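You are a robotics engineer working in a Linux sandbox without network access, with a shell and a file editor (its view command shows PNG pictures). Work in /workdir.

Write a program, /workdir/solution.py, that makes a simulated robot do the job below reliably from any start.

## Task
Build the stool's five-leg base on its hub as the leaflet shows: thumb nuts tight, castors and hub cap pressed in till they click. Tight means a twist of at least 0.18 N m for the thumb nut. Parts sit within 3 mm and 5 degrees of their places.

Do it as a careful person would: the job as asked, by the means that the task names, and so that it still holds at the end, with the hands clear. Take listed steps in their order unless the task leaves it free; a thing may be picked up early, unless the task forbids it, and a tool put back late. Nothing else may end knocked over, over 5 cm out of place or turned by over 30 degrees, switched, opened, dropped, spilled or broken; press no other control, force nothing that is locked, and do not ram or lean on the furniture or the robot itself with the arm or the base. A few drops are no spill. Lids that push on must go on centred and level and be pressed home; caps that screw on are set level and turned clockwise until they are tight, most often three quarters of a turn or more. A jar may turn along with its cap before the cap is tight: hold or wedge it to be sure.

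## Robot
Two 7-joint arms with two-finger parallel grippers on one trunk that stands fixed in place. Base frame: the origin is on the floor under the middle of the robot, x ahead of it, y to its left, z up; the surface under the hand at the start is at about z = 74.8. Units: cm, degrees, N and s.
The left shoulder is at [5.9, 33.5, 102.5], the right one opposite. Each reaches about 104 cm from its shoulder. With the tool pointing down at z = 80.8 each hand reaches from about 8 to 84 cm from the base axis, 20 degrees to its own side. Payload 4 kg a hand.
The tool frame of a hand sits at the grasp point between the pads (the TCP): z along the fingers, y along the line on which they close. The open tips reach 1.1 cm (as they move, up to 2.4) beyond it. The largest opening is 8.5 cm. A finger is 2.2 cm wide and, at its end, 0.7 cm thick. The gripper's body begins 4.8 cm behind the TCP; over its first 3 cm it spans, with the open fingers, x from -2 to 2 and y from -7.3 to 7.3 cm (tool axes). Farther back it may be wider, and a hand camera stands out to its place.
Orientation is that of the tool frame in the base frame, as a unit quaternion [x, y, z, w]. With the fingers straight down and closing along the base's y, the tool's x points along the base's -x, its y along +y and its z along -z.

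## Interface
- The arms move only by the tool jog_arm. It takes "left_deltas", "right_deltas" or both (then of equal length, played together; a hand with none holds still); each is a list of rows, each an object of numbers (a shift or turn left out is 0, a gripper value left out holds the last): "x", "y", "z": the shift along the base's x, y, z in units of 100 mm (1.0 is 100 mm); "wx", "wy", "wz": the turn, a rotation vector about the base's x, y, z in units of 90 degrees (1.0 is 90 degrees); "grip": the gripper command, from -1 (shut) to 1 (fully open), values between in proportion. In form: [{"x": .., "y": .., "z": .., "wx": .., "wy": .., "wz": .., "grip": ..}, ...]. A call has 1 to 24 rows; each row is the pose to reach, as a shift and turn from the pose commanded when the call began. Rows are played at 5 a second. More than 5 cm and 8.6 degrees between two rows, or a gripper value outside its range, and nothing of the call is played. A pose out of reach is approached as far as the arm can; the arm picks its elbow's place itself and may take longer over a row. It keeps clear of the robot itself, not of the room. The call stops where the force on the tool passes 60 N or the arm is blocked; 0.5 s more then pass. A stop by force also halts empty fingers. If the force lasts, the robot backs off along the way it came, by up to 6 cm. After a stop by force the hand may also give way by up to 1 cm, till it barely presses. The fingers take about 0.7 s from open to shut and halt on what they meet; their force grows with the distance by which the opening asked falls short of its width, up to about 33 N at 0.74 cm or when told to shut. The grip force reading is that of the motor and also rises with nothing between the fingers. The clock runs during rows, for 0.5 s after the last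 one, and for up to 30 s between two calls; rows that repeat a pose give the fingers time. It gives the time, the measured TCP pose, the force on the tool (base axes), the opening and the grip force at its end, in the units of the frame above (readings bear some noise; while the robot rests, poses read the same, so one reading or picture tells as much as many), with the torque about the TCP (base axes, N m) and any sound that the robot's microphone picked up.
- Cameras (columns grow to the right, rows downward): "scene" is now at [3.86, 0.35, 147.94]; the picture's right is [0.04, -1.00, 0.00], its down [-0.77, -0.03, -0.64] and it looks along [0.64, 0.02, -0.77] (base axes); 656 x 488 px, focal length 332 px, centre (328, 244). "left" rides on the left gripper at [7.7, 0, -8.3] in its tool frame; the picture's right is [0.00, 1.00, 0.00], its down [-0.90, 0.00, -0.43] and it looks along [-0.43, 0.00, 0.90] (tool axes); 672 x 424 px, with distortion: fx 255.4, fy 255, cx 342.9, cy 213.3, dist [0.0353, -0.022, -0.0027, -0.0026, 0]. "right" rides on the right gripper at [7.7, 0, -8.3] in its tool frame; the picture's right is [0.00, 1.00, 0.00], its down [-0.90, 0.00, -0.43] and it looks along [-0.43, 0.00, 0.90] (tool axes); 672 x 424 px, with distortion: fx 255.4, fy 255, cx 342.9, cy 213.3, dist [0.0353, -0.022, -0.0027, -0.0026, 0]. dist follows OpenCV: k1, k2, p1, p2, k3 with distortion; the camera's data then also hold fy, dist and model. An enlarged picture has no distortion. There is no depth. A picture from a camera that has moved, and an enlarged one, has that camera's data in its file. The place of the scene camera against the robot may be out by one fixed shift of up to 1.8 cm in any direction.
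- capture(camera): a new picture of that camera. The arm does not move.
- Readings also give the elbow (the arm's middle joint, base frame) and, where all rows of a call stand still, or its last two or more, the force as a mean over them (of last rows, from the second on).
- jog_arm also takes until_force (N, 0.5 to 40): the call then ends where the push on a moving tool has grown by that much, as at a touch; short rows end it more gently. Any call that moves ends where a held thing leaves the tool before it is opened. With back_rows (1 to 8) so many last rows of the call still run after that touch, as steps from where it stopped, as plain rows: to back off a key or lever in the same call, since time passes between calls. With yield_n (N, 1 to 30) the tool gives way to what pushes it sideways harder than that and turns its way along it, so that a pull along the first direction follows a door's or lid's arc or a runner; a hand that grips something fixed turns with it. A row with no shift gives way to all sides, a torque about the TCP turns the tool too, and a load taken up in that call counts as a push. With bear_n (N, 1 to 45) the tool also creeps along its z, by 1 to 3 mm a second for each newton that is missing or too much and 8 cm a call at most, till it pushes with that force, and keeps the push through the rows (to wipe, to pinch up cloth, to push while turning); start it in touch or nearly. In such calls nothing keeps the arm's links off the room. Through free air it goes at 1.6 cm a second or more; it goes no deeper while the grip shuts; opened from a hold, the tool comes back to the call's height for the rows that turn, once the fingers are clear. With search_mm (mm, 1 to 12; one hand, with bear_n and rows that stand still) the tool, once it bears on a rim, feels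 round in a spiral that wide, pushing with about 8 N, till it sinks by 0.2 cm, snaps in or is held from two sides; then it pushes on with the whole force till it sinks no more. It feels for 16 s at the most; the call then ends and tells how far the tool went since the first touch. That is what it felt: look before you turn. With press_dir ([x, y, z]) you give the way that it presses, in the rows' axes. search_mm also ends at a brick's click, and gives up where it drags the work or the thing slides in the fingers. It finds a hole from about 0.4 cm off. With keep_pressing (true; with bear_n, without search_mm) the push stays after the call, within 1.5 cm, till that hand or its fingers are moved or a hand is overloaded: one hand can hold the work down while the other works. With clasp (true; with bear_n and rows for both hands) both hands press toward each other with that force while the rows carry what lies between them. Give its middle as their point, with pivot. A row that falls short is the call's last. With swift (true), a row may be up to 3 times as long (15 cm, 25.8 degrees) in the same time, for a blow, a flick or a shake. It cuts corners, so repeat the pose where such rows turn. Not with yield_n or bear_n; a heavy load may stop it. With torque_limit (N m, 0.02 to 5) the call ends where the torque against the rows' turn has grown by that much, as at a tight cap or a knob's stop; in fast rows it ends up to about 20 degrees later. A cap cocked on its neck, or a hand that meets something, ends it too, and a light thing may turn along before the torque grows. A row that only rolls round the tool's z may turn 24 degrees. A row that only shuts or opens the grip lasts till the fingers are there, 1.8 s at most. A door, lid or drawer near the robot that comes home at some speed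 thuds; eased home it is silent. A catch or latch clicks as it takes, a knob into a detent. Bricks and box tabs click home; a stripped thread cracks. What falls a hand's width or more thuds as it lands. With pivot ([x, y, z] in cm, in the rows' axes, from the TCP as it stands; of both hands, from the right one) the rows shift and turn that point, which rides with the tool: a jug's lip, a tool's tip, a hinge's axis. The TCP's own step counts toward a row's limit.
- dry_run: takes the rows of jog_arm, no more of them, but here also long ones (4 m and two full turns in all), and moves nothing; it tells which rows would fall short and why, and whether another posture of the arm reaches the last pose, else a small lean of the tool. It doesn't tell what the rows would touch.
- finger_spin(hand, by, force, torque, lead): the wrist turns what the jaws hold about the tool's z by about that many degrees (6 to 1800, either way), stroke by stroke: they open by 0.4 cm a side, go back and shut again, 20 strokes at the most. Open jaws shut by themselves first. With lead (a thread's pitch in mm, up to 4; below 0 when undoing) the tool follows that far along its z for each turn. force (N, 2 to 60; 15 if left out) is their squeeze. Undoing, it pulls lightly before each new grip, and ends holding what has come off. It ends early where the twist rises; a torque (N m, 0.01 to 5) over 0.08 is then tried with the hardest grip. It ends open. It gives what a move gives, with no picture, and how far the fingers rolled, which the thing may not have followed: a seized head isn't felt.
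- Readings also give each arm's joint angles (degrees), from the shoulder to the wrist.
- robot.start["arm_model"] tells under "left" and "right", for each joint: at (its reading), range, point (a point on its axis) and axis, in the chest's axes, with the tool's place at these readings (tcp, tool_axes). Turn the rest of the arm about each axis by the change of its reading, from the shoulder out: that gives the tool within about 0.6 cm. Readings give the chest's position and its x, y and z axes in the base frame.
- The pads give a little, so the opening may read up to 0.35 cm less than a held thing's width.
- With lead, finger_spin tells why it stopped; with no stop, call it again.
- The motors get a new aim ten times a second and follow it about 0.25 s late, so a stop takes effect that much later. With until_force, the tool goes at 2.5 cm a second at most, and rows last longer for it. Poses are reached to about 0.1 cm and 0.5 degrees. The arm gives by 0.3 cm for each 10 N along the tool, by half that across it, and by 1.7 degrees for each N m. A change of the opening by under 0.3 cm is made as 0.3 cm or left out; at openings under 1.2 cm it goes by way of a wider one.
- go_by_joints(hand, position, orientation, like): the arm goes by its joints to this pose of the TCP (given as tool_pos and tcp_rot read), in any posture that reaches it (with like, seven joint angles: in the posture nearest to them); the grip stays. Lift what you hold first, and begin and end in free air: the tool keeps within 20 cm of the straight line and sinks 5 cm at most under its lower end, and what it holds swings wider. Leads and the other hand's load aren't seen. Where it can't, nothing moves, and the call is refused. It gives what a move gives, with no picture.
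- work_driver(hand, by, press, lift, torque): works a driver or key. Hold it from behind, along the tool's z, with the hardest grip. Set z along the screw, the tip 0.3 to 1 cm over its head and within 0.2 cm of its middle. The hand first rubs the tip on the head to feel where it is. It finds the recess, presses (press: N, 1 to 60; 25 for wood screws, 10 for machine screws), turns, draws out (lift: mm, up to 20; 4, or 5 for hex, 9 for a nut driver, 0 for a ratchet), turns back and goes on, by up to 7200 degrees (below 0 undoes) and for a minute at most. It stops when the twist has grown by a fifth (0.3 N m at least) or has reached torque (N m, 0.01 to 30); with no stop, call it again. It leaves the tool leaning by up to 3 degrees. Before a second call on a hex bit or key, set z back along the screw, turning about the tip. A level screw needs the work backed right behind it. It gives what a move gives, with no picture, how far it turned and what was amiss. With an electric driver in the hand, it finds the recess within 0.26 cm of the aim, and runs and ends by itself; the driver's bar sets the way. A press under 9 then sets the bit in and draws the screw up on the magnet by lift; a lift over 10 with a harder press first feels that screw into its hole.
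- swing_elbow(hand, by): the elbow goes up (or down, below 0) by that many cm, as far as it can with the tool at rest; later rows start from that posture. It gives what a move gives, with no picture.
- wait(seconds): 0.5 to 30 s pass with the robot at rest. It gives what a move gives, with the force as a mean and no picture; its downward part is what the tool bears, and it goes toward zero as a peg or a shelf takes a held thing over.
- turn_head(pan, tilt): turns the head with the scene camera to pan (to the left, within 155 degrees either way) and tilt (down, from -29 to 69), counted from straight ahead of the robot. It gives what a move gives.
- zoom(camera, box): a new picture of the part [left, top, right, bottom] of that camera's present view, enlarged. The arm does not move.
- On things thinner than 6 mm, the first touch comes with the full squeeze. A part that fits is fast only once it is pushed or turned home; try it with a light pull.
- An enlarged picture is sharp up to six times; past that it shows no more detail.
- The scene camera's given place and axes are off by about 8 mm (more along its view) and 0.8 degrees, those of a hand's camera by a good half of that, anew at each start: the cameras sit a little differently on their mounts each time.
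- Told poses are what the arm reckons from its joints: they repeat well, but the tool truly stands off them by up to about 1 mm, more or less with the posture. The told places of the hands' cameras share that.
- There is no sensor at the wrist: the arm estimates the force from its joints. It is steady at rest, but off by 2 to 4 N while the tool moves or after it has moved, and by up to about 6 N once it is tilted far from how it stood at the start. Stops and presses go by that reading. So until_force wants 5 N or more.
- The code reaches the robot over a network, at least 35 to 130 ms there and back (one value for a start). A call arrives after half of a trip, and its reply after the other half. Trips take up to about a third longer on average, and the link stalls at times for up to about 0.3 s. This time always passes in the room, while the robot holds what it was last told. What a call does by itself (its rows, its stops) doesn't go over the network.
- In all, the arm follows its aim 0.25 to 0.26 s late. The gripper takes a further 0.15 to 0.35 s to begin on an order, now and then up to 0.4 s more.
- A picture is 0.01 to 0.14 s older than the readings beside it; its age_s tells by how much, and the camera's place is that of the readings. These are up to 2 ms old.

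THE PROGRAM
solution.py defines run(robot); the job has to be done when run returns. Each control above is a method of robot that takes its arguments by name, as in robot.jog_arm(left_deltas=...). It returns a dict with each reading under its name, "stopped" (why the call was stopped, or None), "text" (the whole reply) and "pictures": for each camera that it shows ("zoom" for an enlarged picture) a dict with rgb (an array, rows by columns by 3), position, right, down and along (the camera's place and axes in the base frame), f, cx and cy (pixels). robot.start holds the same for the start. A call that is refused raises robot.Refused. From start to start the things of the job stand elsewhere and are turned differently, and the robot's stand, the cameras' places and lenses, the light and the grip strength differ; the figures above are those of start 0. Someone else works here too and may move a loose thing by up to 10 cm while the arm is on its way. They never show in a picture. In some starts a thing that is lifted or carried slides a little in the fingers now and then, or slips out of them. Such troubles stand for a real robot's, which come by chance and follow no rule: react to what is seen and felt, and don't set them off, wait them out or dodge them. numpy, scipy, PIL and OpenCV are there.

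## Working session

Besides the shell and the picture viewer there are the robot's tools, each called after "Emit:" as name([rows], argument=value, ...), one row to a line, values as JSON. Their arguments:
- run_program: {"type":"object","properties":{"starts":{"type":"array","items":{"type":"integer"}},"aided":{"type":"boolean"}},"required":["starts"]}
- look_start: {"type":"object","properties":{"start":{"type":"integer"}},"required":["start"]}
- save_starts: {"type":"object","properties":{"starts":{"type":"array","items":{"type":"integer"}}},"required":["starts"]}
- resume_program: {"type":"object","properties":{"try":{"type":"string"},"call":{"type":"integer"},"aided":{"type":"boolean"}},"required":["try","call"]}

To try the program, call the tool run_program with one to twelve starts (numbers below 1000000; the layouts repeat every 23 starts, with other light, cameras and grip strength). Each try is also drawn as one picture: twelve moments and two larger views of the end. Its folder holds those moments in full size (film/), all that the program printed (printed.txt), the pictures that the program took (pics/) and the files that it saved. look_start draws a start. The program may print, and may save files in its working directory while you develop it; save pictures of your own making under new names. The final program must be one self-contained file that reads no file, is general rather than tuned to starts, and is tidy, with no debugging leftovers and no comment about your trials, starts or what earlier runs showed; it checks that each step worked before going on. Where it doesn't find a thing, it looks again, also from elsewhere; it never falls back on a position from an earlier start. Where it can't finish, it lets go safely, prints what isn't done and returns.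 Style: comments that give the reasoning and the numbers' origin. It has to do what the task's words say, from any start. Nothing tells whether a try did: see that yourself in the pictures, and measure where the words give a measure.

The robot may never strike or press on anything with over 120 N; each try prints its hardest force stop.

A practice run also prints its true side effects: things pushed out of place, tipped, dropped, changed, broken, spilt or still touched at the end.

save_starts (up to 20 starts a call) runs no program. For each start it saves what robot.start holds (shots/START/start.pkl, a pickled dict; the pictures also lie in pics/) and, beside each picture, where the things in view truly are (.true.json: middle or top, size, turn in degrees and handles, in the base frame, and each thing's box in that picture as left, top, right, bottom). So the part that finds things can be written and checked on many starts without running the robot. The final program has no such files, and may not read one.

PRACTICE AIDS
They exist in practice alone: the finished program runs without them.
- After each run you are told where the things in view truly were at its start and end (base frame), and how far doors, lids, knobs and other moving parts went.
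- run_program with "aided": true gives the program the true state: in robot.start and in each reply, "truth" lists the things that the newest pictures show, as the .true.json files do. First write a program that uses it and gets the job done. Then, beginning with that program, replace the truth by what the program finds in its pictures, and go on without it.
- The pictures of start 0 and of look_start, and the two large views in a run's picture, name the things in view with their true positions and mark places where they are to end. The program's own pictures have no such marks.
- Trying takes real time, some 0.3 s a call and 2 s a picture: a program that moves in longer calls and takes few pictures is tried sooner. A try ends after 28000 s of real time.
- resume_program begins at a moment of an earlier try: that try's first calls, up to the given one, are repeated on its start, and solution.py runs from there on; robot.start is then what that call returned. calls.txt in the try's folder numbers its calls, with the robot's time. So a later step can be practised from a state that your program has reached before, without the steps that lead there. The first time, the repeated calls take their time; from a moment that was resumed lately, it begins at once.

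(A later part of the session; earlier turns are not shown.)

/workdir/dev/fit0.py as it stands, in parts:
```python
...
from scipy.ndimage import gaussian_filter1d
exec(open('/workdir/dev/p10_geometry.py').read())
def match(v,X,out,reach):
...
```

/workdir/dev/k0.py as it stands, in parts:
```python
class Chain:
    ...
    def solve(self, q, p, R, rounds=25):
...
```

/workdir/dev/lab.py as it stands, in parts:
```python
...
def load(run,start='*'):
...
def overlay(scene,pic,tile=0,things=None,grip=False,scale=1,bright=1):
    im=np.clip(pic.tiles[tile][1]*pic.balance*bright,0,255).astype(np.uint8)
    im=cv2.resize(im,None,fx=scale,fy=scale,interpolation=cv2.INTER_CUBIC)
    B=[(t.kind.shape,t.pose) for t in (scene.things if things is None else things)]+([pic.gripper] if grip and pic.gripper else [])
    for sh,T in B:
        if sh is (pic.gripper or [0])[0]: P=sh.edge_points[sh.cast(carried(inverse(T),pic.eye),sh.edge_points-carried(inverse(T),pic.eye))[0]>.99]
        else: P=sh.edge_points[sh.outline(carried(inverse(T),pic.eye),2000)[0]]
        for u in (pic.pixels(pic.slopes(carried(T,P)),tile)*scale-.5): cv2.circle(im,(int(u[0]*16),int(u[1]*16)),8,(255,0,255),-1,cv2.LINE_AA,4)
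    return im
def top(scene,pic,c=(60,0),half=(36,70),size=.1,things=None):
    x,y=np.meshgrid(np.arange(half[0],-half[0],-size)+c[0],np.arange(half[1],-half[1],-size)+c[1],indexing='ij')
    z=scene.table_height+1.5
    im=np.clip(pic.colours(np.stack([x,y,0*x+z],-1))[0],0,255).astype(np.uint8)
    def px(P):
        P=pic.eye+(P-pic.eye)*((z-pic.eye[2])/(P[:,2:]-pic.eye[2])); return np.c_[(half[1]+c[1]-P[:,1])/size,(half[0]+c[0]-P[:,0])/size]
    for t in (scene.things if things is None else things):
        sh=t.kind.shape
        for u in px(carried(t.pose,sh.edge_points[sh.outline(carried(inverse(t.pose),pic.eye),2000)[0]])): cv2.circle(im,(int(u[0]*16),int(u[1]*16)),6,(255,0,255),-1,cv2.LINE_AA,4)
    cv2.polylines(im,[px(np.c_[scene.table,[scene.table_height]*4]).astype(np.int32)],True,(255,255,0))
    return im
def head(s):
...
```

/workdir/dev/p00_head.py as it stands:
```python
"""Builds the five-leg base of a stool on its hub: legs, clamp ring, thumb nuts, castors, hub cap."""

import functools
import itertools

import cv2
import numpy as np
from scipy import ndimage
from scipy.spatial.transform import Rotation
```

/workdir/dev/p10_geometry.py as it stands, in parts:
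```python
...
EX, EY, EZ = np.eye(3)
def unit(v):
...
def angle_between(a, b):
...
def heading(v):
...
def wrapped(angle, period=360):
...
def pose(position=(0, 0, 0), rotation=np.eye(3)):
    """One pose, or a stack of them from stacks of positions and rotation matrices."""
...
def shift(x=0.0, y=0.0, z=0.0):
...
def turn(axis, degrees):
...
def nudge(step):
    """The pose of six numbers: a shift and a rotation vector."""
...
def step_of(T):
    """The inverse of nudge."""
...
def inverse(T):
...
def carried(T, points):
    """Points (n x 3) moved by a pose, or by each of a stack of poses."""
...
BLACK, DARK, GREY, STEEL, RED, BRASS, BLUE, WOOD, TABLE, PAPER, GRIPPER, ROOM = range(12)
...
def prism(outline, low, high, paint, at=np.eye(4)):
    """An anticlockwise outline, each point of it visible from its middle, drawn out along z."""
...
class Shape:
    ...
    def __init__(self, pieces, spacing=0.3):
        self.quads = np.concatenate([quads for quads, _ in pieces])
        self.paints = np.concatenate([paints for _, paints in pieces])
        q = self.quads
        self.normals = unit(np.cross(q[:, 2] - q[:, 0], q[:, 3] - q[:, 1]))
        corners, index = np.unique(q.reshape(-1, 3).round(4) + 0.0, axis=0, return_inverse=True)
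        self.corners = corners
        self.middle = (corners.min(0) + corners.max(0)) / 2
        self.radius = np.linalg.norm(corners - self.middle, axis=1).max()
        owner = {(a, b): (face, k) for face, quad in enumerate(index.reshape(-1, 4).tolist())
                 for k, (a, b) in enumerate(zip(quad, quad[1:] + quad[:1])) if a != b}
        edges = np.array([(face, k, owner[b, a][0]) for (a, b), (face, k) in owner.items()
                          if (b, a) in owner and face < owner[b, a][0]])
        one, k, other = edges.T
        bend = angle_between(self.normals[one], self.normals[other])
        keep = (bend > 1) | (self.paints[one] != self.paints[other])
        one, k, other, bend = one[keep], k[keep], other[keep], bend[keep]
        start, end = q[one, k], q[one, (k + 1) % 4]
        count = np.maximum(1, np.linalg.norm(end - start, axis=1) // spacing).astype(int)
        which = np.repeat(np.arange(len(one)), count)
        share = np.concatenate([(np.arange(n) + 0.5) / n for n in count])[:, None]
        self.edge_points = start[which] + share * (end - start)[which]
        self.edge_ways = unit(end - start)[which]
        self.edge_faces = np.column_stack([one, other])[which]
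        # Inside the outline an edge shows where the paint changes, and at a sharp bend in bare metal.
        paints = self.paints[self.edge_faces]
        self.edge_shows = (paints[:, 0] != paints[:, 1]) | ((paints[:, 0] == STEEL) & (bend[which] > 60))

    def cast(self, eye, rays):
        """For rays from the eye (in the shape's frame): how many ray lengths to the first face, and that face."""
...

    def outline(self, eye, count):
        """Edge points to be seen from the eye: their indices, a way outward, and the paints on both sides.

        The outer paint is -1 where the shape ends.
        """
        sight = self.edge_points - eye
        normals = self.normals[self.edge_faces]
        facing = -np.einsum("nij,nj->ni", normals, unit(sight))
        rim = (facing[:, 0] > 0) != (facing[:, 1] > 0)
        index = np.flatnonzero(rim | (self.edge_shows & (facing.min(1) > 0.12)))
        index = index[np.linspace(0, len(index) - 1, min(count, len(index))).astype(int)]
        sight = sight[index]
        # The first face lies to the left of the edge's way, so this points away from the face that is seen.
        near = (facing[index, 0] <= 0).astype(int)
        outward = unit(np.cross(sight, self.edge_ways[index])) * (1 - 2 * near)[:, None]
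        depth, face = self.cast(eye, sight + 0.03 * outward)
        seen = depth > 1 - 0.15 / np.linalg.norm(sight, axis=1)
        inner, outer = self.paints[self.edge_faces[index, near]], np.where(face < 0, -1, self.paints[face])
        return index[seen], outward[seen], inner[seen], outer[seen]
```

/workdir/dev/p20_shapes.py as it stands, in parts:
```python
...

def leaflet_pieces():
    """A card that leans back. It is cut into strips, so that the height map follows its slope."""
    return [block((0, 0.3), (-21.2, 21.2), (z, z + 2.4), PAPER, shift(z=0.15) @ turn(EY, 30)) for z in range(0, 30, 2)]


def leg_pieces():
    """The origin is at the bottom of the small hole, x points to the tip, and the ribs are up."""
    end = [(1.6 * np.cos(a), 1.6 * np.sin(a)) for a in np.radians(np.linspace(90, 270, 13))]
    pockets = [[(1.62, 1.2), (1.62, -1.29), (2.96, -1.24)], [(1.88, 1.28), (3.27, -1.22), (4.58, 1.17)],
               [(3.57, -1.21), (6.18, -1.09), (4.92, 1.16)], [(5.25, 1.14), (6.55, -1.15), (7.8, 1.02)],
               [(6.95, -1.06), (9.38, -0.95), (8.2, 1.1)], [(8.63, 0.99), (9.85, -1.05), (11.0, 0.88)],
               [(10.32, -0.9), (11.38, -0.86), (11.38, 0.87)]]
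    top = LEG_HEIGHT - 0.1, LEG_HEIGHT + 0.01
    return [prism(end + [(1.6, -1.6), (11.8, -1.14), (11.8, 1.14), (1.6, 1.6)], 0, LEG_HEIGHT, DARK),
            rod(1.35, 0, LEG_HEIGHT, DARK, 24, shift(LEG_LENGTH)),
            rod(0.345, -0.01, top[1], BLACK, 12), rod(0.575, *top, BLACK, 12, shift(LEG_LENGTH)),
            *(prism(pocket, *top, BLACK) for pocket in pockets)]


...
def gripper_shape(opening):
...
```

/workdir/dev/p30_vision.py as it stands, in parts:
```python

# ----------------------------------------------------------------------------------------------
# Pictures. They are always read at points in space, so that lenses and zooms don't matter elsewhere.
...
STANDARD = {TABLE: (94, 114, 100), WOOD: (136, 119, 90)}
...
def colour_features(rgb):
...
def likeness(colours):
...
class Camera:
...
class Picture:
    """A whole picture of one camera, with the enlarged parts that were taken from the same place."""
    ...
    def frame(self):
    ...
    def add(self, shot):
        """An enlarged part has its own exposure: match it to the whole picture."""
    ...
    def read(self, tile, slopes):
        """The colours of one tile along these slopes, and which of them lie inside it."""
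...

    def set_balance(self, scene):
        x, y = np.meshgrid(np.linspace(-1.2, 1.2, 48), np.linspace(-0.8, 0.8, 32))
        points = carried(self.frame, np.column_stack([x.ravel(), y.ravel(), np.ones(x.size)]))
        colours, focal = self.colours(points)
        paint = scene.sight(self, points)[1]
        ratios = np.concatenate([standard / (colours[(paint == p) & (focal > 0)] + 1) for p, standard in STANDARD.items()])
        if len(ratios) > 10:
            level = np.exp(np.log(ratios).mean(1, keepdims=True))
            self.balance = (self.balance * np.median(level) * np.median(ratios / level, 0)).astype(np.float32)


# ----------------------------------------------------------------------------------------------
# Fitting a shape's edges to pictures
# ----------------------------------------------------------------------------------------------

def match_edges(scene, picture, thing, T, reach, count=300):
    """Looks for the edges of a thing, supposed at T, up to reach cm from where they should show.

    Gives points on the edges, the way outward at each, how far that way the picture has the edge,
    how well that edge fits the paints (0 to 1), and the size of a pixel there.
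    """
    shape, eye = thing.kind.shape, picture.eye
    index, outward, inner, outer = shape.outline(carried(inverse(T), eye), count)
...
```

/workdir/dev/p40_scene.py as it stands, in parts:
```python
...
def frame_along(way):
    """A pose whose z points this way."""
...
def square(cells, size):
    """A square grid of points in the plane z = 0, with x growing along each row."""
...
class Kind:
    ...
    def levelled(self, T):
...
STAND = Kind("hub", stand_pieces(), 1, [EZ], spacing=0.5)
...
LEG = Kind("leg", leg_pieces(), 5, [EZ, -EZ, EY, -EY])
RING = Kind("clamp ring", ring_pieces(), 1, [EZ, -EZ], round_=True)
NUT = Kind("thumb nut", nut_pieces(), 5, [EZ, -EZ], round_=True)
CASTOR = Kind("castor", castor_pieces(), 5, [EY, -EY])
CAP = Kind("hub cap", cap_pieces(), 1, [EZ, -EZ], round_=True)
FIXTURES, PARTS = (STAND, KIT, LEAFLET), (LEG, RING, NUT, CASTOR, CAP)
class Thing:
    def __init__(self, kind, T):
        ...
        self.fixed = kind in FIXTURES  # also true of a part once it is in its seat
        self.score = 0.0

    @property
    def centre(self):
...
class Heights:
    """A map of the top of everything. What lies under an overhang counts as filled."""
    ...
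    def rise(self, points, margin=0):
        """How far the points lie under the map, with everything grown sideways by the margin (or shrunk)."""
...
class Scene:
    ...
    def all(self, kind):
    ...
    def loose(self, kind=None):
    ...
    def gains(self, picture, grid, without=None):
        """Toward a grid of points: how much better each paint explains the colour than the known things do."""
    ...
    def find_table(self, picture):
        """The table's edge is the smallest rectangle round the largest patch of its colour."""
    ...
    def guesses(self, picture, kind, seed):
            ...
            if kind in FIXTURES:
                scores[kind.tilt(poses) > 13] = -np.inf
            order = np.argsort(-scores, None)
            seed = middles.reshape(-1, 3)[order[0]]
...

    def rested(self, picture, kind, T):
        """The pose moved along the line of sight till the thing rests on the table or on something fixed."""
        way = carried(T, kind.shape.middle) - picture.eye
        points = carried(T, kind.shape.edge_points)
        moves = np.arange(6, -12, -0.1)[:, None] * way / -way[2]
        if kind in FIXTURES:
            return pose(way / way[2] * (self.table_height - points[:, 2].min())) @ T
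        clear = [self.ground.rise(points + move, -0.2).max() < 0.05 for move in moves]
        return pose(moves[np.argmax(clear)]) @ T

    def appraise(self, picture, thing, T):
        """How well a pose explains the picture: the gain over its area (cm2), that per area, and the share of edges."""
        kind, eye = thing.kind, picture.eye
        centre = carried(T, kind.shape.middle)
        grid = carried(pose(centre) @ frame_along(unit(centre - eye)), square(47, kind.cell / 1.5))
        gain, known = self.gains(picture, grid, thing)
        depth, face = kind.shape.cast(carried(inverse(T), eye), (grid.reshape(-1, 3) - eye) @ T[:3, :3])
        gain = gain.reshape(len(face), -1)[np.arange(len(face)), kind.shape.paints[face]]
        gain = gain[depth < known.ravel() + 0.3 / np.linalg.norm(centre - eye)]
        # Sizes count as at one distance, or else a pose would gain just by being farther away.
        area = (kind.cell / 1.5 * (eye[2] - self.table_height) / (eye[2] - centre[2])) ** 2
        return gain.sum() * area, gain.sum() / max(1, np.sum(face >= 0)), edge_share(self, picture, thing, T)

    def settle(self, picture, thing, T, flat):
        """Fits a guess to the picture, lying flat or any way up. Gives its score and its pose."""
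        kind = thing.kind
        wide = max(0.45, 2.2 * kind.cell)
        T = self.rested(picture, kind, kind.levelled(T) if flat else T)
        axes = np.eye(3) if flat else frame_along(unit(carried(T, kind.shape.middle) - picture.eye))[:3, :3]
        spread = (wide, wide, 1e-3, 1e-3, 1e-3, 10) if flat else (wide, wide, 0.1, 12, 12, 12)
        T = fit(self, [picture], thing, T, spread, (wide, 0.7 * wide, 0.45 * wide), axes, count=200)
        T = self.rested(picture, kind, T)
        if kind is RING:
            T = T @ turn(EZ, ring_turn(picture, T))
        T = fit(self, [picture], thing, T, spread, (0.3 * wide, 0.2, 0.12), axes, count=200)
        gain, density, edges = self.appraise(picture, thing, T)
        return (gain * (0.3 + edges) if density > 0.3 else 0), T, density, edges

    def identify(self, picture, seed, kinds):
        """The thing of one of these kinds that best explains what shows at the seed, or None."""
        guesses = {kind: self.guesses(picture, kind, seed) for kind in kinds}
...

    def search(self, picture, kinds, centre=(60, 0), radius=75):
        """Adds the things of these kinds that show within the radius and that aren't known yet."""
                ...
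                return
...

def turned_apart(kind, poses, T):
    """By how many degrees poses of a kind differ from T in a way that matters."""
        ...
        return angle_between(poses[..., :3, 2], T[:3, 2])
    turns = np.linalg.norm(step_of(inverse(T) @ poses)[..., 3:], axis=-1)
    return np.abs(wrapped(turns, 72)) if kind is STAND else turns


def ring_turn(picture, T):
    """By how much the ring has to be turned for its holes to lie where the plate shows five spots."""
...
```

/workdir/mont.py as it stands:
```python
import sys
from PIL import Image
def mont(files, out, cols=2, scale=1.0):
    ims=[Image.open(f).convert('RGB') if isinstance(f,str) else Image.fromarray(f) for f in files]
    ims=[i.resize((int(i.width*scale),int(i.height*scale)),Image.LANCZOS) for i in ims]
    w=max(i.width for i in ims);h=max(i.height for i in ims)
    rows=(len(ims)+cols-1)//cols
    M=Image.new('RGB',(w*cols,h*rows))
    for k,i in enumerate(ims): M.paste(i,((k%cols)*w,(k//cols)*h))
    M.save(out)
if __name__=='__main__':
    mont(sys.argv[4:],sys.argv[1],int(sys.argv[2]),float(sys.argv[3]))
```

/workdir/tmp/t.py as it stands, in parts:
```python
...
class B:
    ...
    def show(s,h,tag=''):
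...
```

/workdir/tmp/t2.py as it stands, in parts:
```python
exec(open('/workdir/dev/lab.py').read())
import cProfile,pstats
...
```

View /workdir/tmp/a.png

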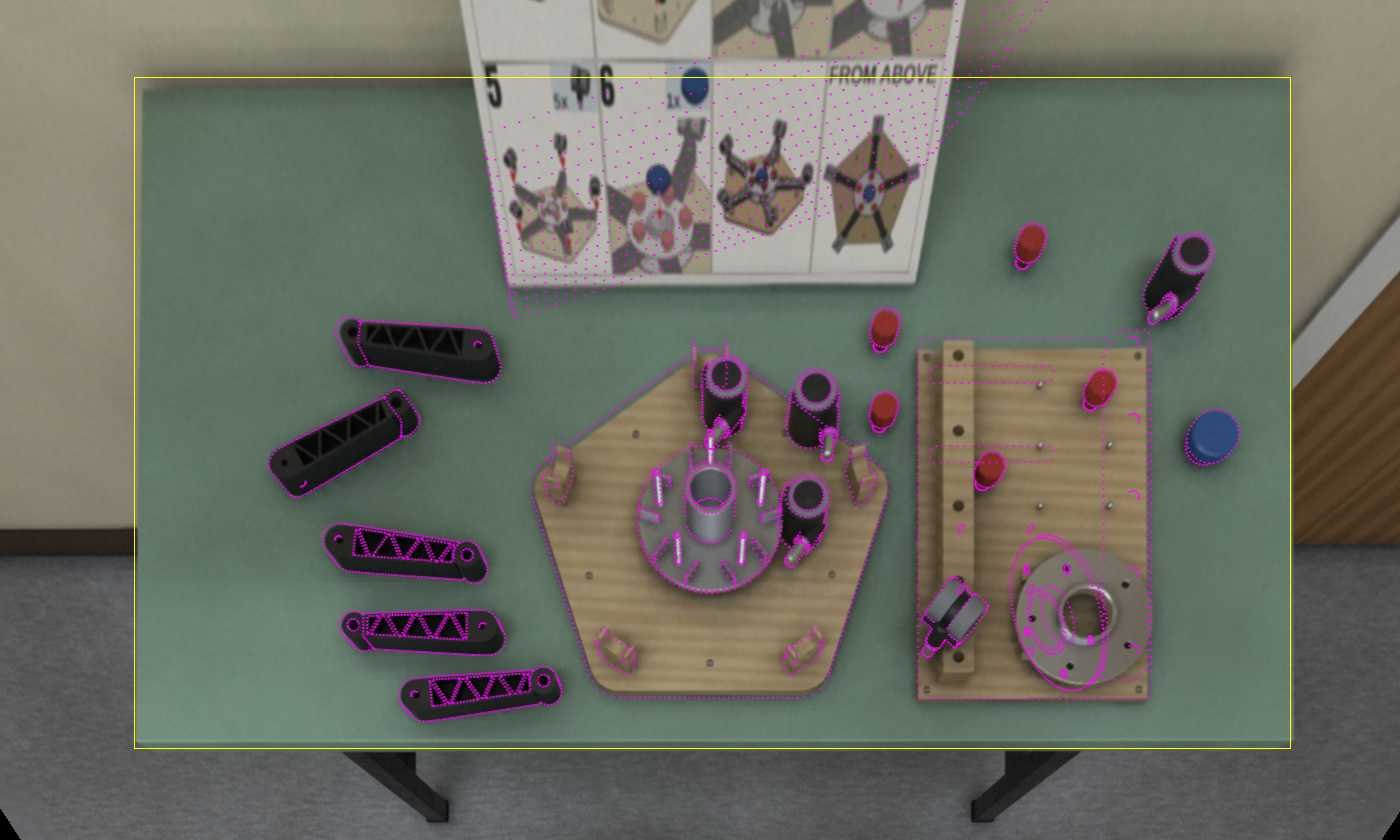

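```bash
cd /workdir; python - <<'EOF'
s=open('dev/p10_geometry.py').read()
s=s.replace('''        self.edge_ways = unit(end - start)[which]
''','''        self.edge_spans = ((end - start) / count[:, None])[which]
''')
a=s.index('    def outline(')
s=s[:a]+'''    def outline(self, eye, count):
        """About so many of the edge points that the eye sees.

        Gives the points, a way outward at each, the length of edge that each stands for, and the paints
        on the inner and outer side. The outer paint is -1 where the shape ends.
        """
        sight = self.edge_points - eye
        facing = -np.einsum("nij,nj->ni", self.normals[self.edge_faces], unit(sight))
        rim = (facing[:, 0] > 0) != (facing[:, 1] > 0)
        shown = np.flatnonzero(rim | (self.edge_shows & (facing.min(1) > 0.12)))
        index = shown[np.linspace(0, len(shown) - 1, min(count, len(shown))).astype(int)]
        sight = sight[index]
        # The first face lies to the left of the edge's way, so this points away from the face that is seen.
        near = (facing[index, 0] <= 0).astype(int)
        across = np.cross(unit(sight), self.edge_spans[index]) * (1 - 2 * near)[:, None]
        outward, length = unit(across), np.linalg.norm(across, axis=1) * len(shown) / len(index)
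        depth, face = self.cast(eye, sight + 0.03 * outward)
        seen = depth > 1 - 0.15 / np.linalg.norm(sight, axis=1)
        inner, outer = self.paints[self.edge_faces[index, near]], np.where(face < 0, -1, self.paints[face])
        return self.edge_points[index][seen], outward[seen], length[seen], inner[seen], outer[seen]
'''
open('dev/p10_geometry.py','w').write(s)

s=open('dev/p20_shapes.py').read()
a=s.index('def leaflet_pieces'); b=s.index('def leg_pieces')
s=s[:a]+'''def leaflet_pieces():
    """A card that leans back. Its face is cut into strips, so that the height map follows its slope."""
    side = [(z, 0) for z in np.linspace(0, 30.4, 17)] + [(30.4, 0.3), (0, 0.3)]
    at = shift(z=0.15) @ turn(EY, 30) @ pose(rotation=np.array([EZ, EX, EY]).T)
    return [prism(side, -21.2, 21.2, PAPER, at)]


'''+s[b:]
open('dev/p20_shapes.py','w').write(s)

s=open('dev/p30_vision.py').read()
a=s.index('def match_edges')
s=s[:a]+'''Edges = collections.namedtuple("Edges", "points outward length pixel miss fitting")


def match_edges(scene, picture, thing, T, reach, count=300):
    """Looks for the edges of a thing, supposed at T, up to reach cm from where they should show.

    For points on the edges it gives the way outward, the length that they stand for, the size of a
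    pixel there, how far outward the picture has the edge, and how well that fits the paints (0 to 1).
    """
    eye = picture.eye
    points, outward, length, inner, outer = thing.kind.shape.outline(carried(inverse(T), eye), count)
    points, outward = carried(T, points), outward @ T[:3, :3].T
    distance, focal = np.linalg.norm(points - eye, axis=1), picture.colours(points)[1]
    depth, behind = scene.sight(picture, points + 0.12 * outward, thing)
    outer = np.where(outer < 0, behind, outer)
    keep = (focal > 0) & (depth > 1 - 0.4 / distance) & (outer != GRIPPER) & ((inner != outer) | (inner == STEEL))
    points, outward, inner, outer = points[keep], outward[keep], inner[keep], outer[keep]
    pixel = distance[keep] / focal[keep]
    step = np.maximum(reach / 10, 0.8 * pixel)[:, None]
    offsets = np.arange(-13, 14) * step
    line = points[:, None] + offsets[..., None] * outward[:, None]
    aside = (np.cross(unit(points - eye), outward) * step)[:, None]
    colours, focal = picture.colours(np.stack([line - aside, line + aside]))
    colours, rows = colours.mean(0), np.arange(len(points))
    # An edge is a peak of the change of colour; it counts the more, the better the paints on its sides fit.
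    change = np.linalg.norm(colours[:, 4:-2] - colours[:, 2:-4], axis=2) / (colours.mean((1, 2))[:, None] + 25)
    like = likeness(colours)
    side = ndimage.uniform_filter1d(like[rows, :, inner] - like[rows, :, outer], 3, axis=1)
    fitting = np.where((inner == STEEL)[:, None], 0.6, 0.08) + np.clip(side[:, 1:-5] - side[:, 5:-1], 0, 1)
    fitting = np.minimum(fitting, 1) * np.minimum(change / 0.12, 1) * (focal > 0).all((0, 2))[:, None]
    peak = change == ndimage.maximum_filter1d(change, 3, axis=1)
    peak[:, [0, -1]] = False
    near = np.exp(-0.5 * (offsets[:, 3:-3] / np.maximum(0.6 * reach, 2 * pixel)[:, None]) ** 2)
    k = np.argmax(peak * fitting * near * change ** 0.5, 1).clip(1, 19)
    a, b, c = change[rows, k - 1], change[rows, k], change[rows, k + 1]
    miss = offsets[rows, k + 3] + step[:, 0] * np.clip(0.5 * (a - c) / np.minimum(a - 2 * b + c, -1e-6), -1, 1)
    return Edges(points, outward, length[keep], pixel, miss, (peak * fitting)[rows, k])


def leeway(shifts, turns, shift_axes=np.eye(4), turn_axes=np.eye(4)):
    """How far a pose may be off, along and about the axes of some frames: one way of being off per column."""
    return block_diag(shift_axes[:3, :3] * shifts, turn_axes[:3, :3] * turns)


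def fit(scene, pictures, thing, T, spread, reaches, mount_spread=leeway(0, 0), count=300):
    """The pose near T at which the thing's edges best lie on those in the pictures.

    The spreads are leeways: of the thing about its middle, and of the mount of the pictures' camera,
    which is corrected along with it.
    """
    camera, spread, total = pictures[0].camera, block_diag(spread, mount_spread), np.zeros(12)
    for reach in reaches:
        centre = carried(T, thing.kind.shape.middle)
        matches = [match_edges(scene, picture, thing, T, reach, count) for picture in pictures]
        rows = np.vstack([np.hstack([m.outward, np.radians(np.cross(m.points - centre, m.outward)),
                                     -m.outward @ picture.frame[:3, :3],
                                     np.radians(np.cross(m.outward, m.points - picture.eye) @ picture.frame[:3, :3])])
                          for picture, m in zip(pictures, matches)]) @ spread
        edges = Edges(*map(np.concatenate, zip(*matches)))
        scale, weight = np.maximum(reach / 4, 0.7 * edges.pixel), edges.fitting * edges.length ** 0.5
        # The errors of neighbouring points are alike, so a picture counts as only 25 of them.
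        weight *= 25 * len(pictures) / (weight.sum() + 5) / scale ** 2
        step = np.zeros(12)
        for widen in (3, 2, 1, 1):
            trusted = rows.T * weight / (1 + ((edges.miss - rows @ step) / (widen * scale)) ** 2) ** 2
            step = np.linalg.solve(trusted @ rows + np.eye(12), trusted @ edges.miss - total)
        total += step
        T = pose(centre) @ nudge((spread @ step)[:6]) @ pose(-centre) @ T
        camera.mount = camera.mount @ nudge((spread @ step)[6:])
    return T


def edge_evidence(scene, picture, thing, T):
    """The length of the thing's edges that the picture shows where they should be, and of all in view."""
    edges = match_edges(scene, picture, thing, T, 0.15, 400)
    close = np.exp(-0.5 * (edges.miss / (0.04 + 0.7 * edges.pixel)) ** 2)
    return np.sum(edges.length * edges.fitting * close), edges.length.sum() + 0.5
'''
open('dev/p30_vision.py','w').write(s)
s=open('dev/p00_head.py').read().replace("import functools","import collections\nimport functools").replace("from scipy.spatial","from scipy.linalg import block_diag\nfrom scipy.spatial")
open('dev/p00_head.py','w').write(s)

s=open('dev/p40_scene.py').read()
a=s.index('    def rested('); b=s.index('    def search(')
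s=s[:a]+'''    def rested(self, picture, kind, T):
        """The pose moved along the line of sight till its lowest points rest on the table or on something fixed."""
        way = carried(T, kind.shape.middle) - picture.eye
        points = carried(T, kind.shape.edge_points)
        points = points[points[:, 2] < points[:, 2].min() + 0.3]
        moves = (self.table_height - points[:, 2].min() + np.arange(0, 10, 0.05))[:, None] * way / way[2]
        if kind in FIXTURES:
            return pose(moves[0]) @ T
        # The map is shrunk, so that a thing that lies against a side isn't lifted onto it.
        clear = self.ground.rise(points[::2] + moves[:, None], -0.2 if kind is RING else -0.6).max(1) < 0.03
        return pose(moves[np.argmax(clear)]) @ T

    def appraise(self, picture, kind, T):
        """A thing at this pose, with a score for how well it explains the picture."""
        thing, eye = Thing(kind, T), picture.eye
        grid = carried(pose(thing.centre) @ frame_along(unit(thing.centre - eye)), square(43, kind.cell / 1.4))
        gain, known = self.gains(picture, grid)
        depth, face = kind.shape.cast(carried(inverse(T), eye), (grid.reshape(-1, 3) - eye) @ T[:3, :3])
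        gain = gain.reshape(len(face), -1)[np.arange(len(face)), kind.shape.paints[face]]
        gain = gain[depth < known.ravel() + 1 / np.linalg.norm(thing.centre - eye)]
        shown, length = edge_evidence(self, picture, thing, T)
        thing.colour, thing.edges = gain.sum() / max(1, np.sum(face >= 0)), shown / length
        # Sizes count as at the table's distance, or else a pose would gain just by being farther away.
        scale = (eye[2] - self.table_height) / (eye[2] - thing.centre[2])
        # A quarter of any edges meet some edge of the picture by chance.
        thing.score = gain.sum() * (scale * kind.cell / 1.4) ** 2 + 2 * scale * (shown - 0.25 * length)
        return thing

    def settle(self, picture, kind, T, flat):
        """The thing that comes of fitting a guess to the picture, lying flat or any way up."""
        wide = max(0.45, 2.2 * kind.cell)
        thing = Thing(kind, self.rested(picture, kind, kind.levelled(T) if flat else T))
        view, turns = frame_along(unit(thing.centre - picture.eye)), (0, 0, 10) if flat else 12
        spread = leeway((wide, wide, 0), turns) if kind in FIXTURES else leeway((wide, wide, 0.5), turns, view)
        T = fit(self, [picture], thing, thing.pose, spread, (wide, wide, 0.7 * wide, 0.45 * wide), count=200)
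        if kind is RING:
            T = T @ turn(EZ, ring_turn(picture, T))
        T = fit(self, [picture], thing, T, spread, (0.3 * wide, 0.2, 0.12), count=250)
        # One picture tells the distance only by the size; the surface under the thing tells it better.
        on_surface = self.rested(picture, kind, T)
        if abs(on_surface[2, 3] - T[2, 3]) < 0.02 * np.linalg.norm(thing.centre - picture.eye):
            T = on_surface
        return self.appraise(picture, kind, T)

    def identify(self, picture, seed, kinds):
        """The thing of one of these kinds that best explains what shows at the seed, or None."""
        guesses = {kind: self.guesses(picture, kind, seed) for kind in kinds}
        top = max(scores[0] for _, scores in guesses.values())
        best = None
        for flat, (kind, (poses, scores)) in itertools.product((True, False), guesses.items()):
            if not flat and (kind in FIXTURES or (best and best.edges > 0.75)):
                continue
            left = poses[(scores > max((0.5 if flat else 0.75) * top, 1)) & (kind.tilt(poses) < (16 if flat else 180))]
            for _ in range(6 if kind is LEG and flat else 4):
                if len(left):
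                    thing = self.settle(picture, kind, left[0], flat)
                    # Most things lie flat, so any other pose has to be clearly better.
                    thing.score *= 1 if flat else 0.93
                    if thing.likely and thing.score > (best.score if best else 0):
                        best = thing
                    left = left[turned_apart(kind, left, left[0]) > (12 if kind in FIXTURES else 30)]
        return best

'''+s[b:]
s=s.replace('''        self.score = 0.0

''','''        self.score = self.colour = self.edges = 0.0  # how well it explains the picture that it was found in

    @property
    def likely(self):
        return self.colour > 0.2 and self.colour / 3 + self.edges > 0.6

''')
s=s.replace('''                scores[kind.tilt(poses) > 13] = -np.inf
''','''                # Fixtures stand upright and face the worker's side of the table.
                scores[(kind.tilt(poses) > 13) | (np.abs(heading(poses[..., :3, 0])) > 40)] = -np.inf
''').replace('''    turns = np.linalg.norm(step_of(inverse(T) @ poses)[..., 3:], axis=-1)
    return np.abs(wrapped(turns, 72)) if kind is STAND else turns
''','''    return np.linalg.norm(step_of(inverse(T) @ poses)[..., 3:], axis=-1)
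''')
open('dev/p40_scene.py','w').write(s)
s=open('dev/lab.py').read()
s=s.replace("P=sh.edge_points[sh.outline(carried(inverse(T),pic.eye),2000)[0]]","P=sh.outline(carried(inverse(T),pic.eye),2000)[0]").replace("sh.edge_points[sh.outline(carried(inverse(t.pose),pic.eye),2000)[0]]","sh.outline(carried(inverse(t.pose),pic.eye),2000)[0]")
s+='''
def tpose(t):
    return np.array(t['centre'])
NAMES={'stool leg':LEG,'clamp ring':RING,'thumb nut':NUT,'stool castor':CASTOR,'hub cap':CAP}
def tcentre(th):
    return carried(th.pose,{LEG:(6.25,0,1.2),CASTOR:(0,0,-1.4),NUT:(0,0,1.2),RING:(0,0,.6),CAP:(0,0,.9)}[th.kind])
def survey0(s):
    S,pic,tr=head(s); sc=Scene()
    pic.set_balance(sc); sc.find_table(pic); pic.set_balance(sc)
    sc.search(pic,FIXTURES); pic.set_balance(sc)
    sc.ground=Heights(sc,sc.things); sc.search(pic,PARTS)
    return S,pic,tr,sc
def compare(sc,tr,tol=.6,ttol=8,align=True):
    pairs=[]; out=[]
    for t in tr:
        k=NAMES.get(t['name']); L=sc.all(k)
        if not L: out.append('MISSING '+t['name']); continue
        th=min(L,key=lambda th:np.linalg.norm(tcentre(th)-t['centre'])); pairs.append((t,th,tcentre(th)-t['centre']))
    D=np.array([p[2] for p in pairs]); A=np.array([[1,*p[0]['centre'][:2]] for p in pairs])
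    if align:
        w=(np.linalg.norm(D-np.median(D,0),axis=1)<1.5)*1.
        for _ in range(4):
            R=D-A@np.linalg.lstsq(A*w[:,None],D*w[:,None],rcond=None)[0]; w=1/(1+(np.linalg.norm(R,axis=1)/.3)**2)
        D=R
    for (t,th,_),d in zip(pairs,D):
        tilt=angle_between(th.pose[:3,2],EZ); dy=wrapped(heading(th.pose[:3,0])-t['yaw']) if th.kind is LEG else 0
        if np.linalg.norm(d)>tol or abs(tilt-t['tilt'])>ttol or abs(dy)>4: out.append('%s@%s d%s tilt %.0f/%d dy %.0f c%.1f e%.2f'%(th.kind.name,t['centre'],d.round(1),tilt,t['tilt'],dy,th.colour,th.edges))
    return out
'''
open('dev/lab.py','w').write(s)
EOF
cat > tmp/t6.py <<'EOF'
import os; os.environ['OPENBLAS_NUM_THREADS']='1'
exec(open('/workdir/dev/lab.py').read())
cv2.setNumThreads(1)
def one(s):
    t0=time.time(); S,pic,tr,sc=survey0(s)
    fx=' '.join('%s %s %.0f c%.1f e%.2f'%(t.kind.name,t.pose[:2,3].round(0),heading(t.pose[:3,0]),t.colour,t.edges) for t in sc.things if t.fixed)
    pickle.dump(([(t.kind.name,t.pose,t.edges) for t in sc.things],sc.table,pic.balance),open(f'tmp/sv{s}.pkl','wb'))
    mont([top(sc,pic,c=(65,0),half=(40,65))],f'tmp/top{s}.png',1,1)
    return f'{s} t{time.time()-t0:.0f} n{len(sc.loose())} '+fx+''.join('\n     '+o for o in compare(sc,tr))
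from multiprocessing import Pool
for r in Pool(2).imap(one,[int(a) for a in sys.argv[1:]] or range(12)): print(r)
EOF
python tmp/t6.py
```

```text
0 t8 n17 kit [ 52. -21.] 0 c2.3 e0.61 hub [51.  4.] -0 c2.7 e0.50 leaflet [78.  4.] 0 c0.8 e0.48
1 t8 n17 kit [ 53. -31.] 0 c2.4 e0.47 hub [52. -5.] 1 c2.4 e0.31 leaflet [80. -7.] 0 c0.8 e0.50
     leg@[39.8, 10.2, 75.2] d[0.3 0.1 0. ] tilt 180/0 dy 0 c2.5 e0.87
2 t8 n17 kit [ 48. -26.] -0 c2.4 e0.55 hub [46. -1.] -0 c2.6 e0.43 leaflet [72. -5.] -2 c1.0 e0.49
3 t7 n17 kit [ 53. -20.] -1 c2.5 e0.56 hub [52.  5.] -2 c2.5 e0.35 leaflet [80.  4.] -1 c0.8 e0.50
     thumb nut@[69.2, -30.2, 76.0] d[ 0.8 -0.3 -0.8] tilt 0/0 dy 0 c2.9 e0.89
     thumb nut@[68.4, -39.5, 76.0] d[ 0.7 -0.5 -0.8] tilt 0/0 dy 0 c2.9 e0.92
4 t7 n17 kit [ 57. -14.] -1 c2.2 e0.70 hub [56. 10.] -1 c2.8 e0.47 leaflet [82. 13.] -1 c1.0 e0.54
5 t90 n14 kit [ 64. -27.] -0 c0.6 e0.64
     leg@[46.9, 26.8, 75.2] d[6.7 5.4 0. ] tilt 0/0 dy 12 c0.8 e0.83
     leg@[87.5, 25.6, 75.2] d[-20.2   1.8   0. ] tilt 0/0 dy -85 c0.7 e0.78
     clamp ring@[52.1, -39.1, 76.2] d[17.2 43.1  1.1] tilt 150/0 dy 0 c1.4 e0.23
     castor@[44.8, -15.4, 76.5] d[-11.9 -15.6   1.3] tilt 142/80 dy 0 c1.0 e0.32
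     castor@[46.6, -3.5, 77.4] d[-13.6 -27.6   0.4] tilt 142/90 dy 0 c1.0 e0.32
     castor@[58.9, -20.1, 76.2] d[-26.2 -10.9   1.6] tilt 142/90 dy 0 c1.0 e0.32
     castor@[62.1, -8.9, 77.4] d[-29.3 -22.1   0.4] tilt 142/90 dy 0 c1.0 e0.32
     castor@[82.1, -24.0, 76.2] d[-49.6  -6.9   1.6] tilt 142/90 dy 0 c1.0 e0.32
6 t6 n17 hub [46. -1.] -0 c2.8 e0.60 kit [ 47. -25.] 0 c2.4 e0.64 leaflet [73.  1.] 2 c0.9 e0.79
7 t128 n14 kit [62. -9.] -0 c0.4 e0.79
     leg@[44.6, 33.7, 75.2] d[-1.2 -2.   2.9] tilt 64/0 dy -9 c0.7 e0.57
     leg@[78.4, 54.6, 75.2] d[-1.8 -0.9  3.7] tilt 72/0 dy 167 c1.0 e0.53
     clamp ring@[51.9, -21.3, 76.2] d[ 1.9 98.8  4. ] tilt 60/0 dy 0 c1.1 e0.35
     thumb nut@[66.7, -33.4, 75.2] d[-2.9  6.2  0.8] tilt 0/0 dy 0 c2.9 e0.88
     castor@[69.8, 9.3, 77.4] d[-3.4 13.9 -0.3] tilt 124/90 dy 0 c1.0 e0.34
     thumb nut@[73.7, -36.3, 75.2] d[-10.    9.1   0.8] tilt 0/0 dy 0 c2.9 e0.88
     castor@[43.5, 14.2, 77.3] d[23.4  9.  -0.2] tilt 124/106 dy 0 c1.0 e0.34
     castor@[75.5, -15.2, 77.0] d[-2.1  0.3 -0. ] tilt 90/90 dy 0 c0.7 e0.49
     castor@[68.6, 23.9, 77.4] d[-2.1 -0.8 -0.3] tilt 124/90 dy 0 c1.0 e0.34
     castor@[79.4, -4.0, 76.4] d[ -6.1 -11.    0.6] tilt 90/77 dy 0 c0.7 e0.49
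8 t7 n17 kit [ 52. -25.] 1 c2.3 e0.54 hub [50.  1.] 1 c2.6 e0.37 leaflet [78.  2.] 2 c0.9 e0.51
9 t8 n17 kit [ 55. -26.] 0 c2.2 e0.45 hub [54. -1.] -1 c2.5 e0.35 leaflet [80. -1.] 1 c0.9 e0.48
     leg@[53.2, 30.6, 75.2] d[-0.4 -0.4  0.6] tilt 5/0 dy -3 c2.1 e0.81
     leg@[74.4, 29.2, 75.2] d[-0.6 -0.5  0.6] tilt 8/0 dy -3 c2.1 e0.66
     clamp ring@[46.2, -38.0, 76.2] d[-4.5  5.8  6.2] tilt 78/0 dy 0 c1.2 e0.21
10 t83 n13 kit [ 62. -26.] -1 c0.3 e0.59
     leg@[43.3, 27.9, 75.2] d[5.8 4.3 2.5] tilt 33/0 dy 153 c0.7 e0.38
     leg@[50.2, 33.9, 75.2] d[-1.4 -1.7  2.5] tilt 33/0 dy 165 c0.7 e0.38
     leg@[82.7, 39.7, 75.2] d[-20.8  -7.4  -0. ] tilt 0/0 dy 65 c0.4 e0.63
     clamp ring@[51.6, -35.9, 76.2] d[18.5 31.2  1.2] tilt 149/0 dy 0 c1.2 e0.23
     thumb nut@[47.7, -15.7, 75.2] d[23.5  1.4  0. ] tilt 0/180 dy 0 c2.8 e0.75
     castor@[49.7, 7.5, 77.4] d[ 17.5 -45.9  -0.4] tilt 90/90 dy 0 c1.5 e0.78
     castor@[58.5, -9.2, 77.4] d[  8.7 -28.8  -0.4] tilt 90/90 dy 0 c1.5 e0.78
     castor@[48.9, -1.9, 77.4] d[ 18.5 -36.3  -0.4] tilt 90/90 dy 0 c1.5 e0.78
     castor@[67.6, -20.9, 76.9] d[ -0.6 -16.8   0.1] tilt 90/98 dy 0 c1.5 e0.78
11 t111 n13 kit [ 64. -27.] -0 c0.5 e0.71
     leg@[45.0, 24.3, 75.2] d[15.5  5.9  0. ] tilt 0/0 dy 8 c0.7 e0.80
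     leg@[78.6, 19.6, 75.2] d[-11.1   9.3   0. ] tilt 0/0 dy -19 c0.5 e0.79
     castor@[63.7, -11.1, 77.4] d[-30.5  42.4   0.4] tilt 152/90 dy 0 c0.9 e0.32
     castor@[44.3, -6.7, 77.4] d[-10.8  37.7   0.4] tilt 152/90 dy 0 c0.9 e0.32
     castor@[77.3, -5.5, 76.2] d[-44.3  36.9   1.6] tilt 152/90 dy 0 c0.9 e0.32
     castor@[66.4, -20.9, 76.9] d[-33.3  52.2   0.9] tilt 152/100 dy 0 c0.9 e0.32
     castor@[69.3, 2.7, 77.4] d[-36.2  28.6   0.4] tilt 152/90 dy 0 c0.9 e0.32
```

```bash
cd /workdir; python - <<'EOF'
s=open('dev/p30_vision.py').read()
a=s.index('    def set_balance'); b=s.index('# ------',a)
s=s[:a]+'''    def set_balance(self, scene):
        """Takes out exposure and colour cast, by the places that should show the table or the wood."""
        x, y = np.meshgrid(np.linspace(-1.2, 1.2, 60), np.linspace(-0.8, 0.8, 40))
        points = carried(self.frame, np.column_stack([x.ravel(), y.ravel(), np.ones(x.size)]))
        colours, focal = self.colours(points)
        paint = np.where(focal > 0, scene.sight(self, points)[1], ROOM)
        table, wood = colours[paint == TABLE], colours[paint == WOOD]
        if len(table):
            # Unknown things may cover much of the table, but it is the greenest thing of any size.
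            red = colour_features(table)[:, 1]
            table = table[np.abs(red - np.percentile(red, 20)) < 0.06]
        ratios = np.concatenate([STANDARD[TABLE] / (table + 1), STANDARD[WOOD] / (wood + 1)])
        if len(ratios) > 10:
            level = np.exp(np.log(ratios).mean(1, keepdims=True))
            self.balance = (self.balance * np.median(level) * np.median(ratios / level, 0)).astype(np.float32)


'''+s[b:]
open('dev/p30_vision.py','w').write(s)
EOF
python tmp/t6.py 5 7 10 11
cat > tmp/t7.py <<'EOF'
# hand pictures: fit the scene into them (one rigid correction per picture), and gather colours per paint
exec(open('/workdir/dev/lab.py').read())
KN={k.name:k for k in FIXTURES+PARTS}
data={p:[] for p in range(10)}; ims=[]; keep=[]
def gather(sc,pic,things,src):
    for th in things:
        g=carried(pose(th.centre)@frame_along(unit(th.centre-pic.eye)),square(90,th.kind.cell/3))
        c,f=pic.colours(g); d,p=sc.sight(pic,g.reshape(-1,3)); p=p.reshape(f.shape)
        for q in list(th.kind.paints)+[TABLE]:
            m=ndimage.binary_erosion(p==q,iterations=1 if q in(BLACK,BRASS,STEEL) else 2)&(f>0)
            v=c[m]
            if len(v): data[q].append((src,th.kind.name,v[np.random.permutation(len(v))[:150]]))
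for s in range(12):
    S,pic,tr=head(s); things,table,bal=pickle.load(open(f'tmp/sv{s}.pkl','rb'))
    sc=Scene(); sc.table=table; pic.balance=bal
    for n,T,e in things:
        t=Thing(KN[n],T); t.edges=e; sc.things.append(t)
    gather(sc,pic,[t for t in sc.things if t.fixed or t.edges>.45],'head')
    for tag in S:
        if tag[:-1] in('left','right'):
            p=Picture(Camera(tag[:-1]),S[tag],gripper=(gripper_shape(8.5),pose(*S[tag]['tool']))); p.add(S[tag+'z'])
            s2=Scene(); s2.table=table; s2.things=[Thing(t.kind,t.pose.copy()) for t in sc.things if t.fixed]
            p.set_balance(s2)
            for t in s2.things[:]:
                if t.kind is not LEAFLET: t.pose=fit(s2,[p],t,t.pose,leeway((2,2,1),(1,1,2)),(4,4,3,2,1,.5,.3,.15))
            s2.table_height=74+0*s2.all(STAND)[0].pose[2,3]; p.set_balance(s2); s2.ground=Heights(s2,s2.things)
            X=S[tag+'z']['at']; t0=time.time(); s2.search(p,PARTS,X,9)
            new=[t for t in s2.loose() if np.linalg.norm(t.centre-X)<6]
            print(s,tag,'%.1fs'%(time.time()-t0),' | '.join('%s t%.0f c%.1f e%.2f'%(t.kind.name,angle_between(t.pose[:3,2],EZ),t.colour,t.edges) for t in new)) if (not new and tag[-1]!='0') or any(t.edges<.55 for t in new) else 0
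            gather(s2,p,[t for t in s2.loose() if t.edges>.45]+(s2.all(STAND) if tag[-1]=='0' else []),'hand')
            mont([overlay(s2,p,1)],f'tmp/h{s}_{tag}.png',1,1)
            if s==5 and tag=='right1': mont([overlay(s2,p,0,grip=True,scale=2,bright=1.5)],'tmp/a.png',1,1)
pickle.dump(data,open('tmp/cols.pkl','wb'))
EOF
time python tmp/t7.py | tail -50
```

```text
5 t9 n17 kit [ 64. -27.] -0 c2.4 e0.53 hub [62. -2.] 0 c2.6 e0.57 leaflet [89. -5.] 2 c0.8 e0.65
7 t8 n17 kit [62. -9.] -0 c2.3 e0.68 hub [61. 15.] 0 c2.7 e0.49 leaflet [84. 25.] -5 c1.0 e0.58
10 t8 n17 kit [ 62. -26.] -1 c2.3 e0.58 hub [61. -1.] -2 c2.5 e0.31 leaflet [81.  8.] 0 c1.2 e0.46
11 t7 n17 kit [ 64. -27.] -0 c2.4 e0.62 hub [62. -2.] -0 c2.6 e0.56 leaflet [89. -7.] -3 c0.9 e0.57
1 right1 0.4s clamp ring t0 c2.1 e0.54
real	1m38.184s
user	3m0.749s
sys	0m0.345s
```

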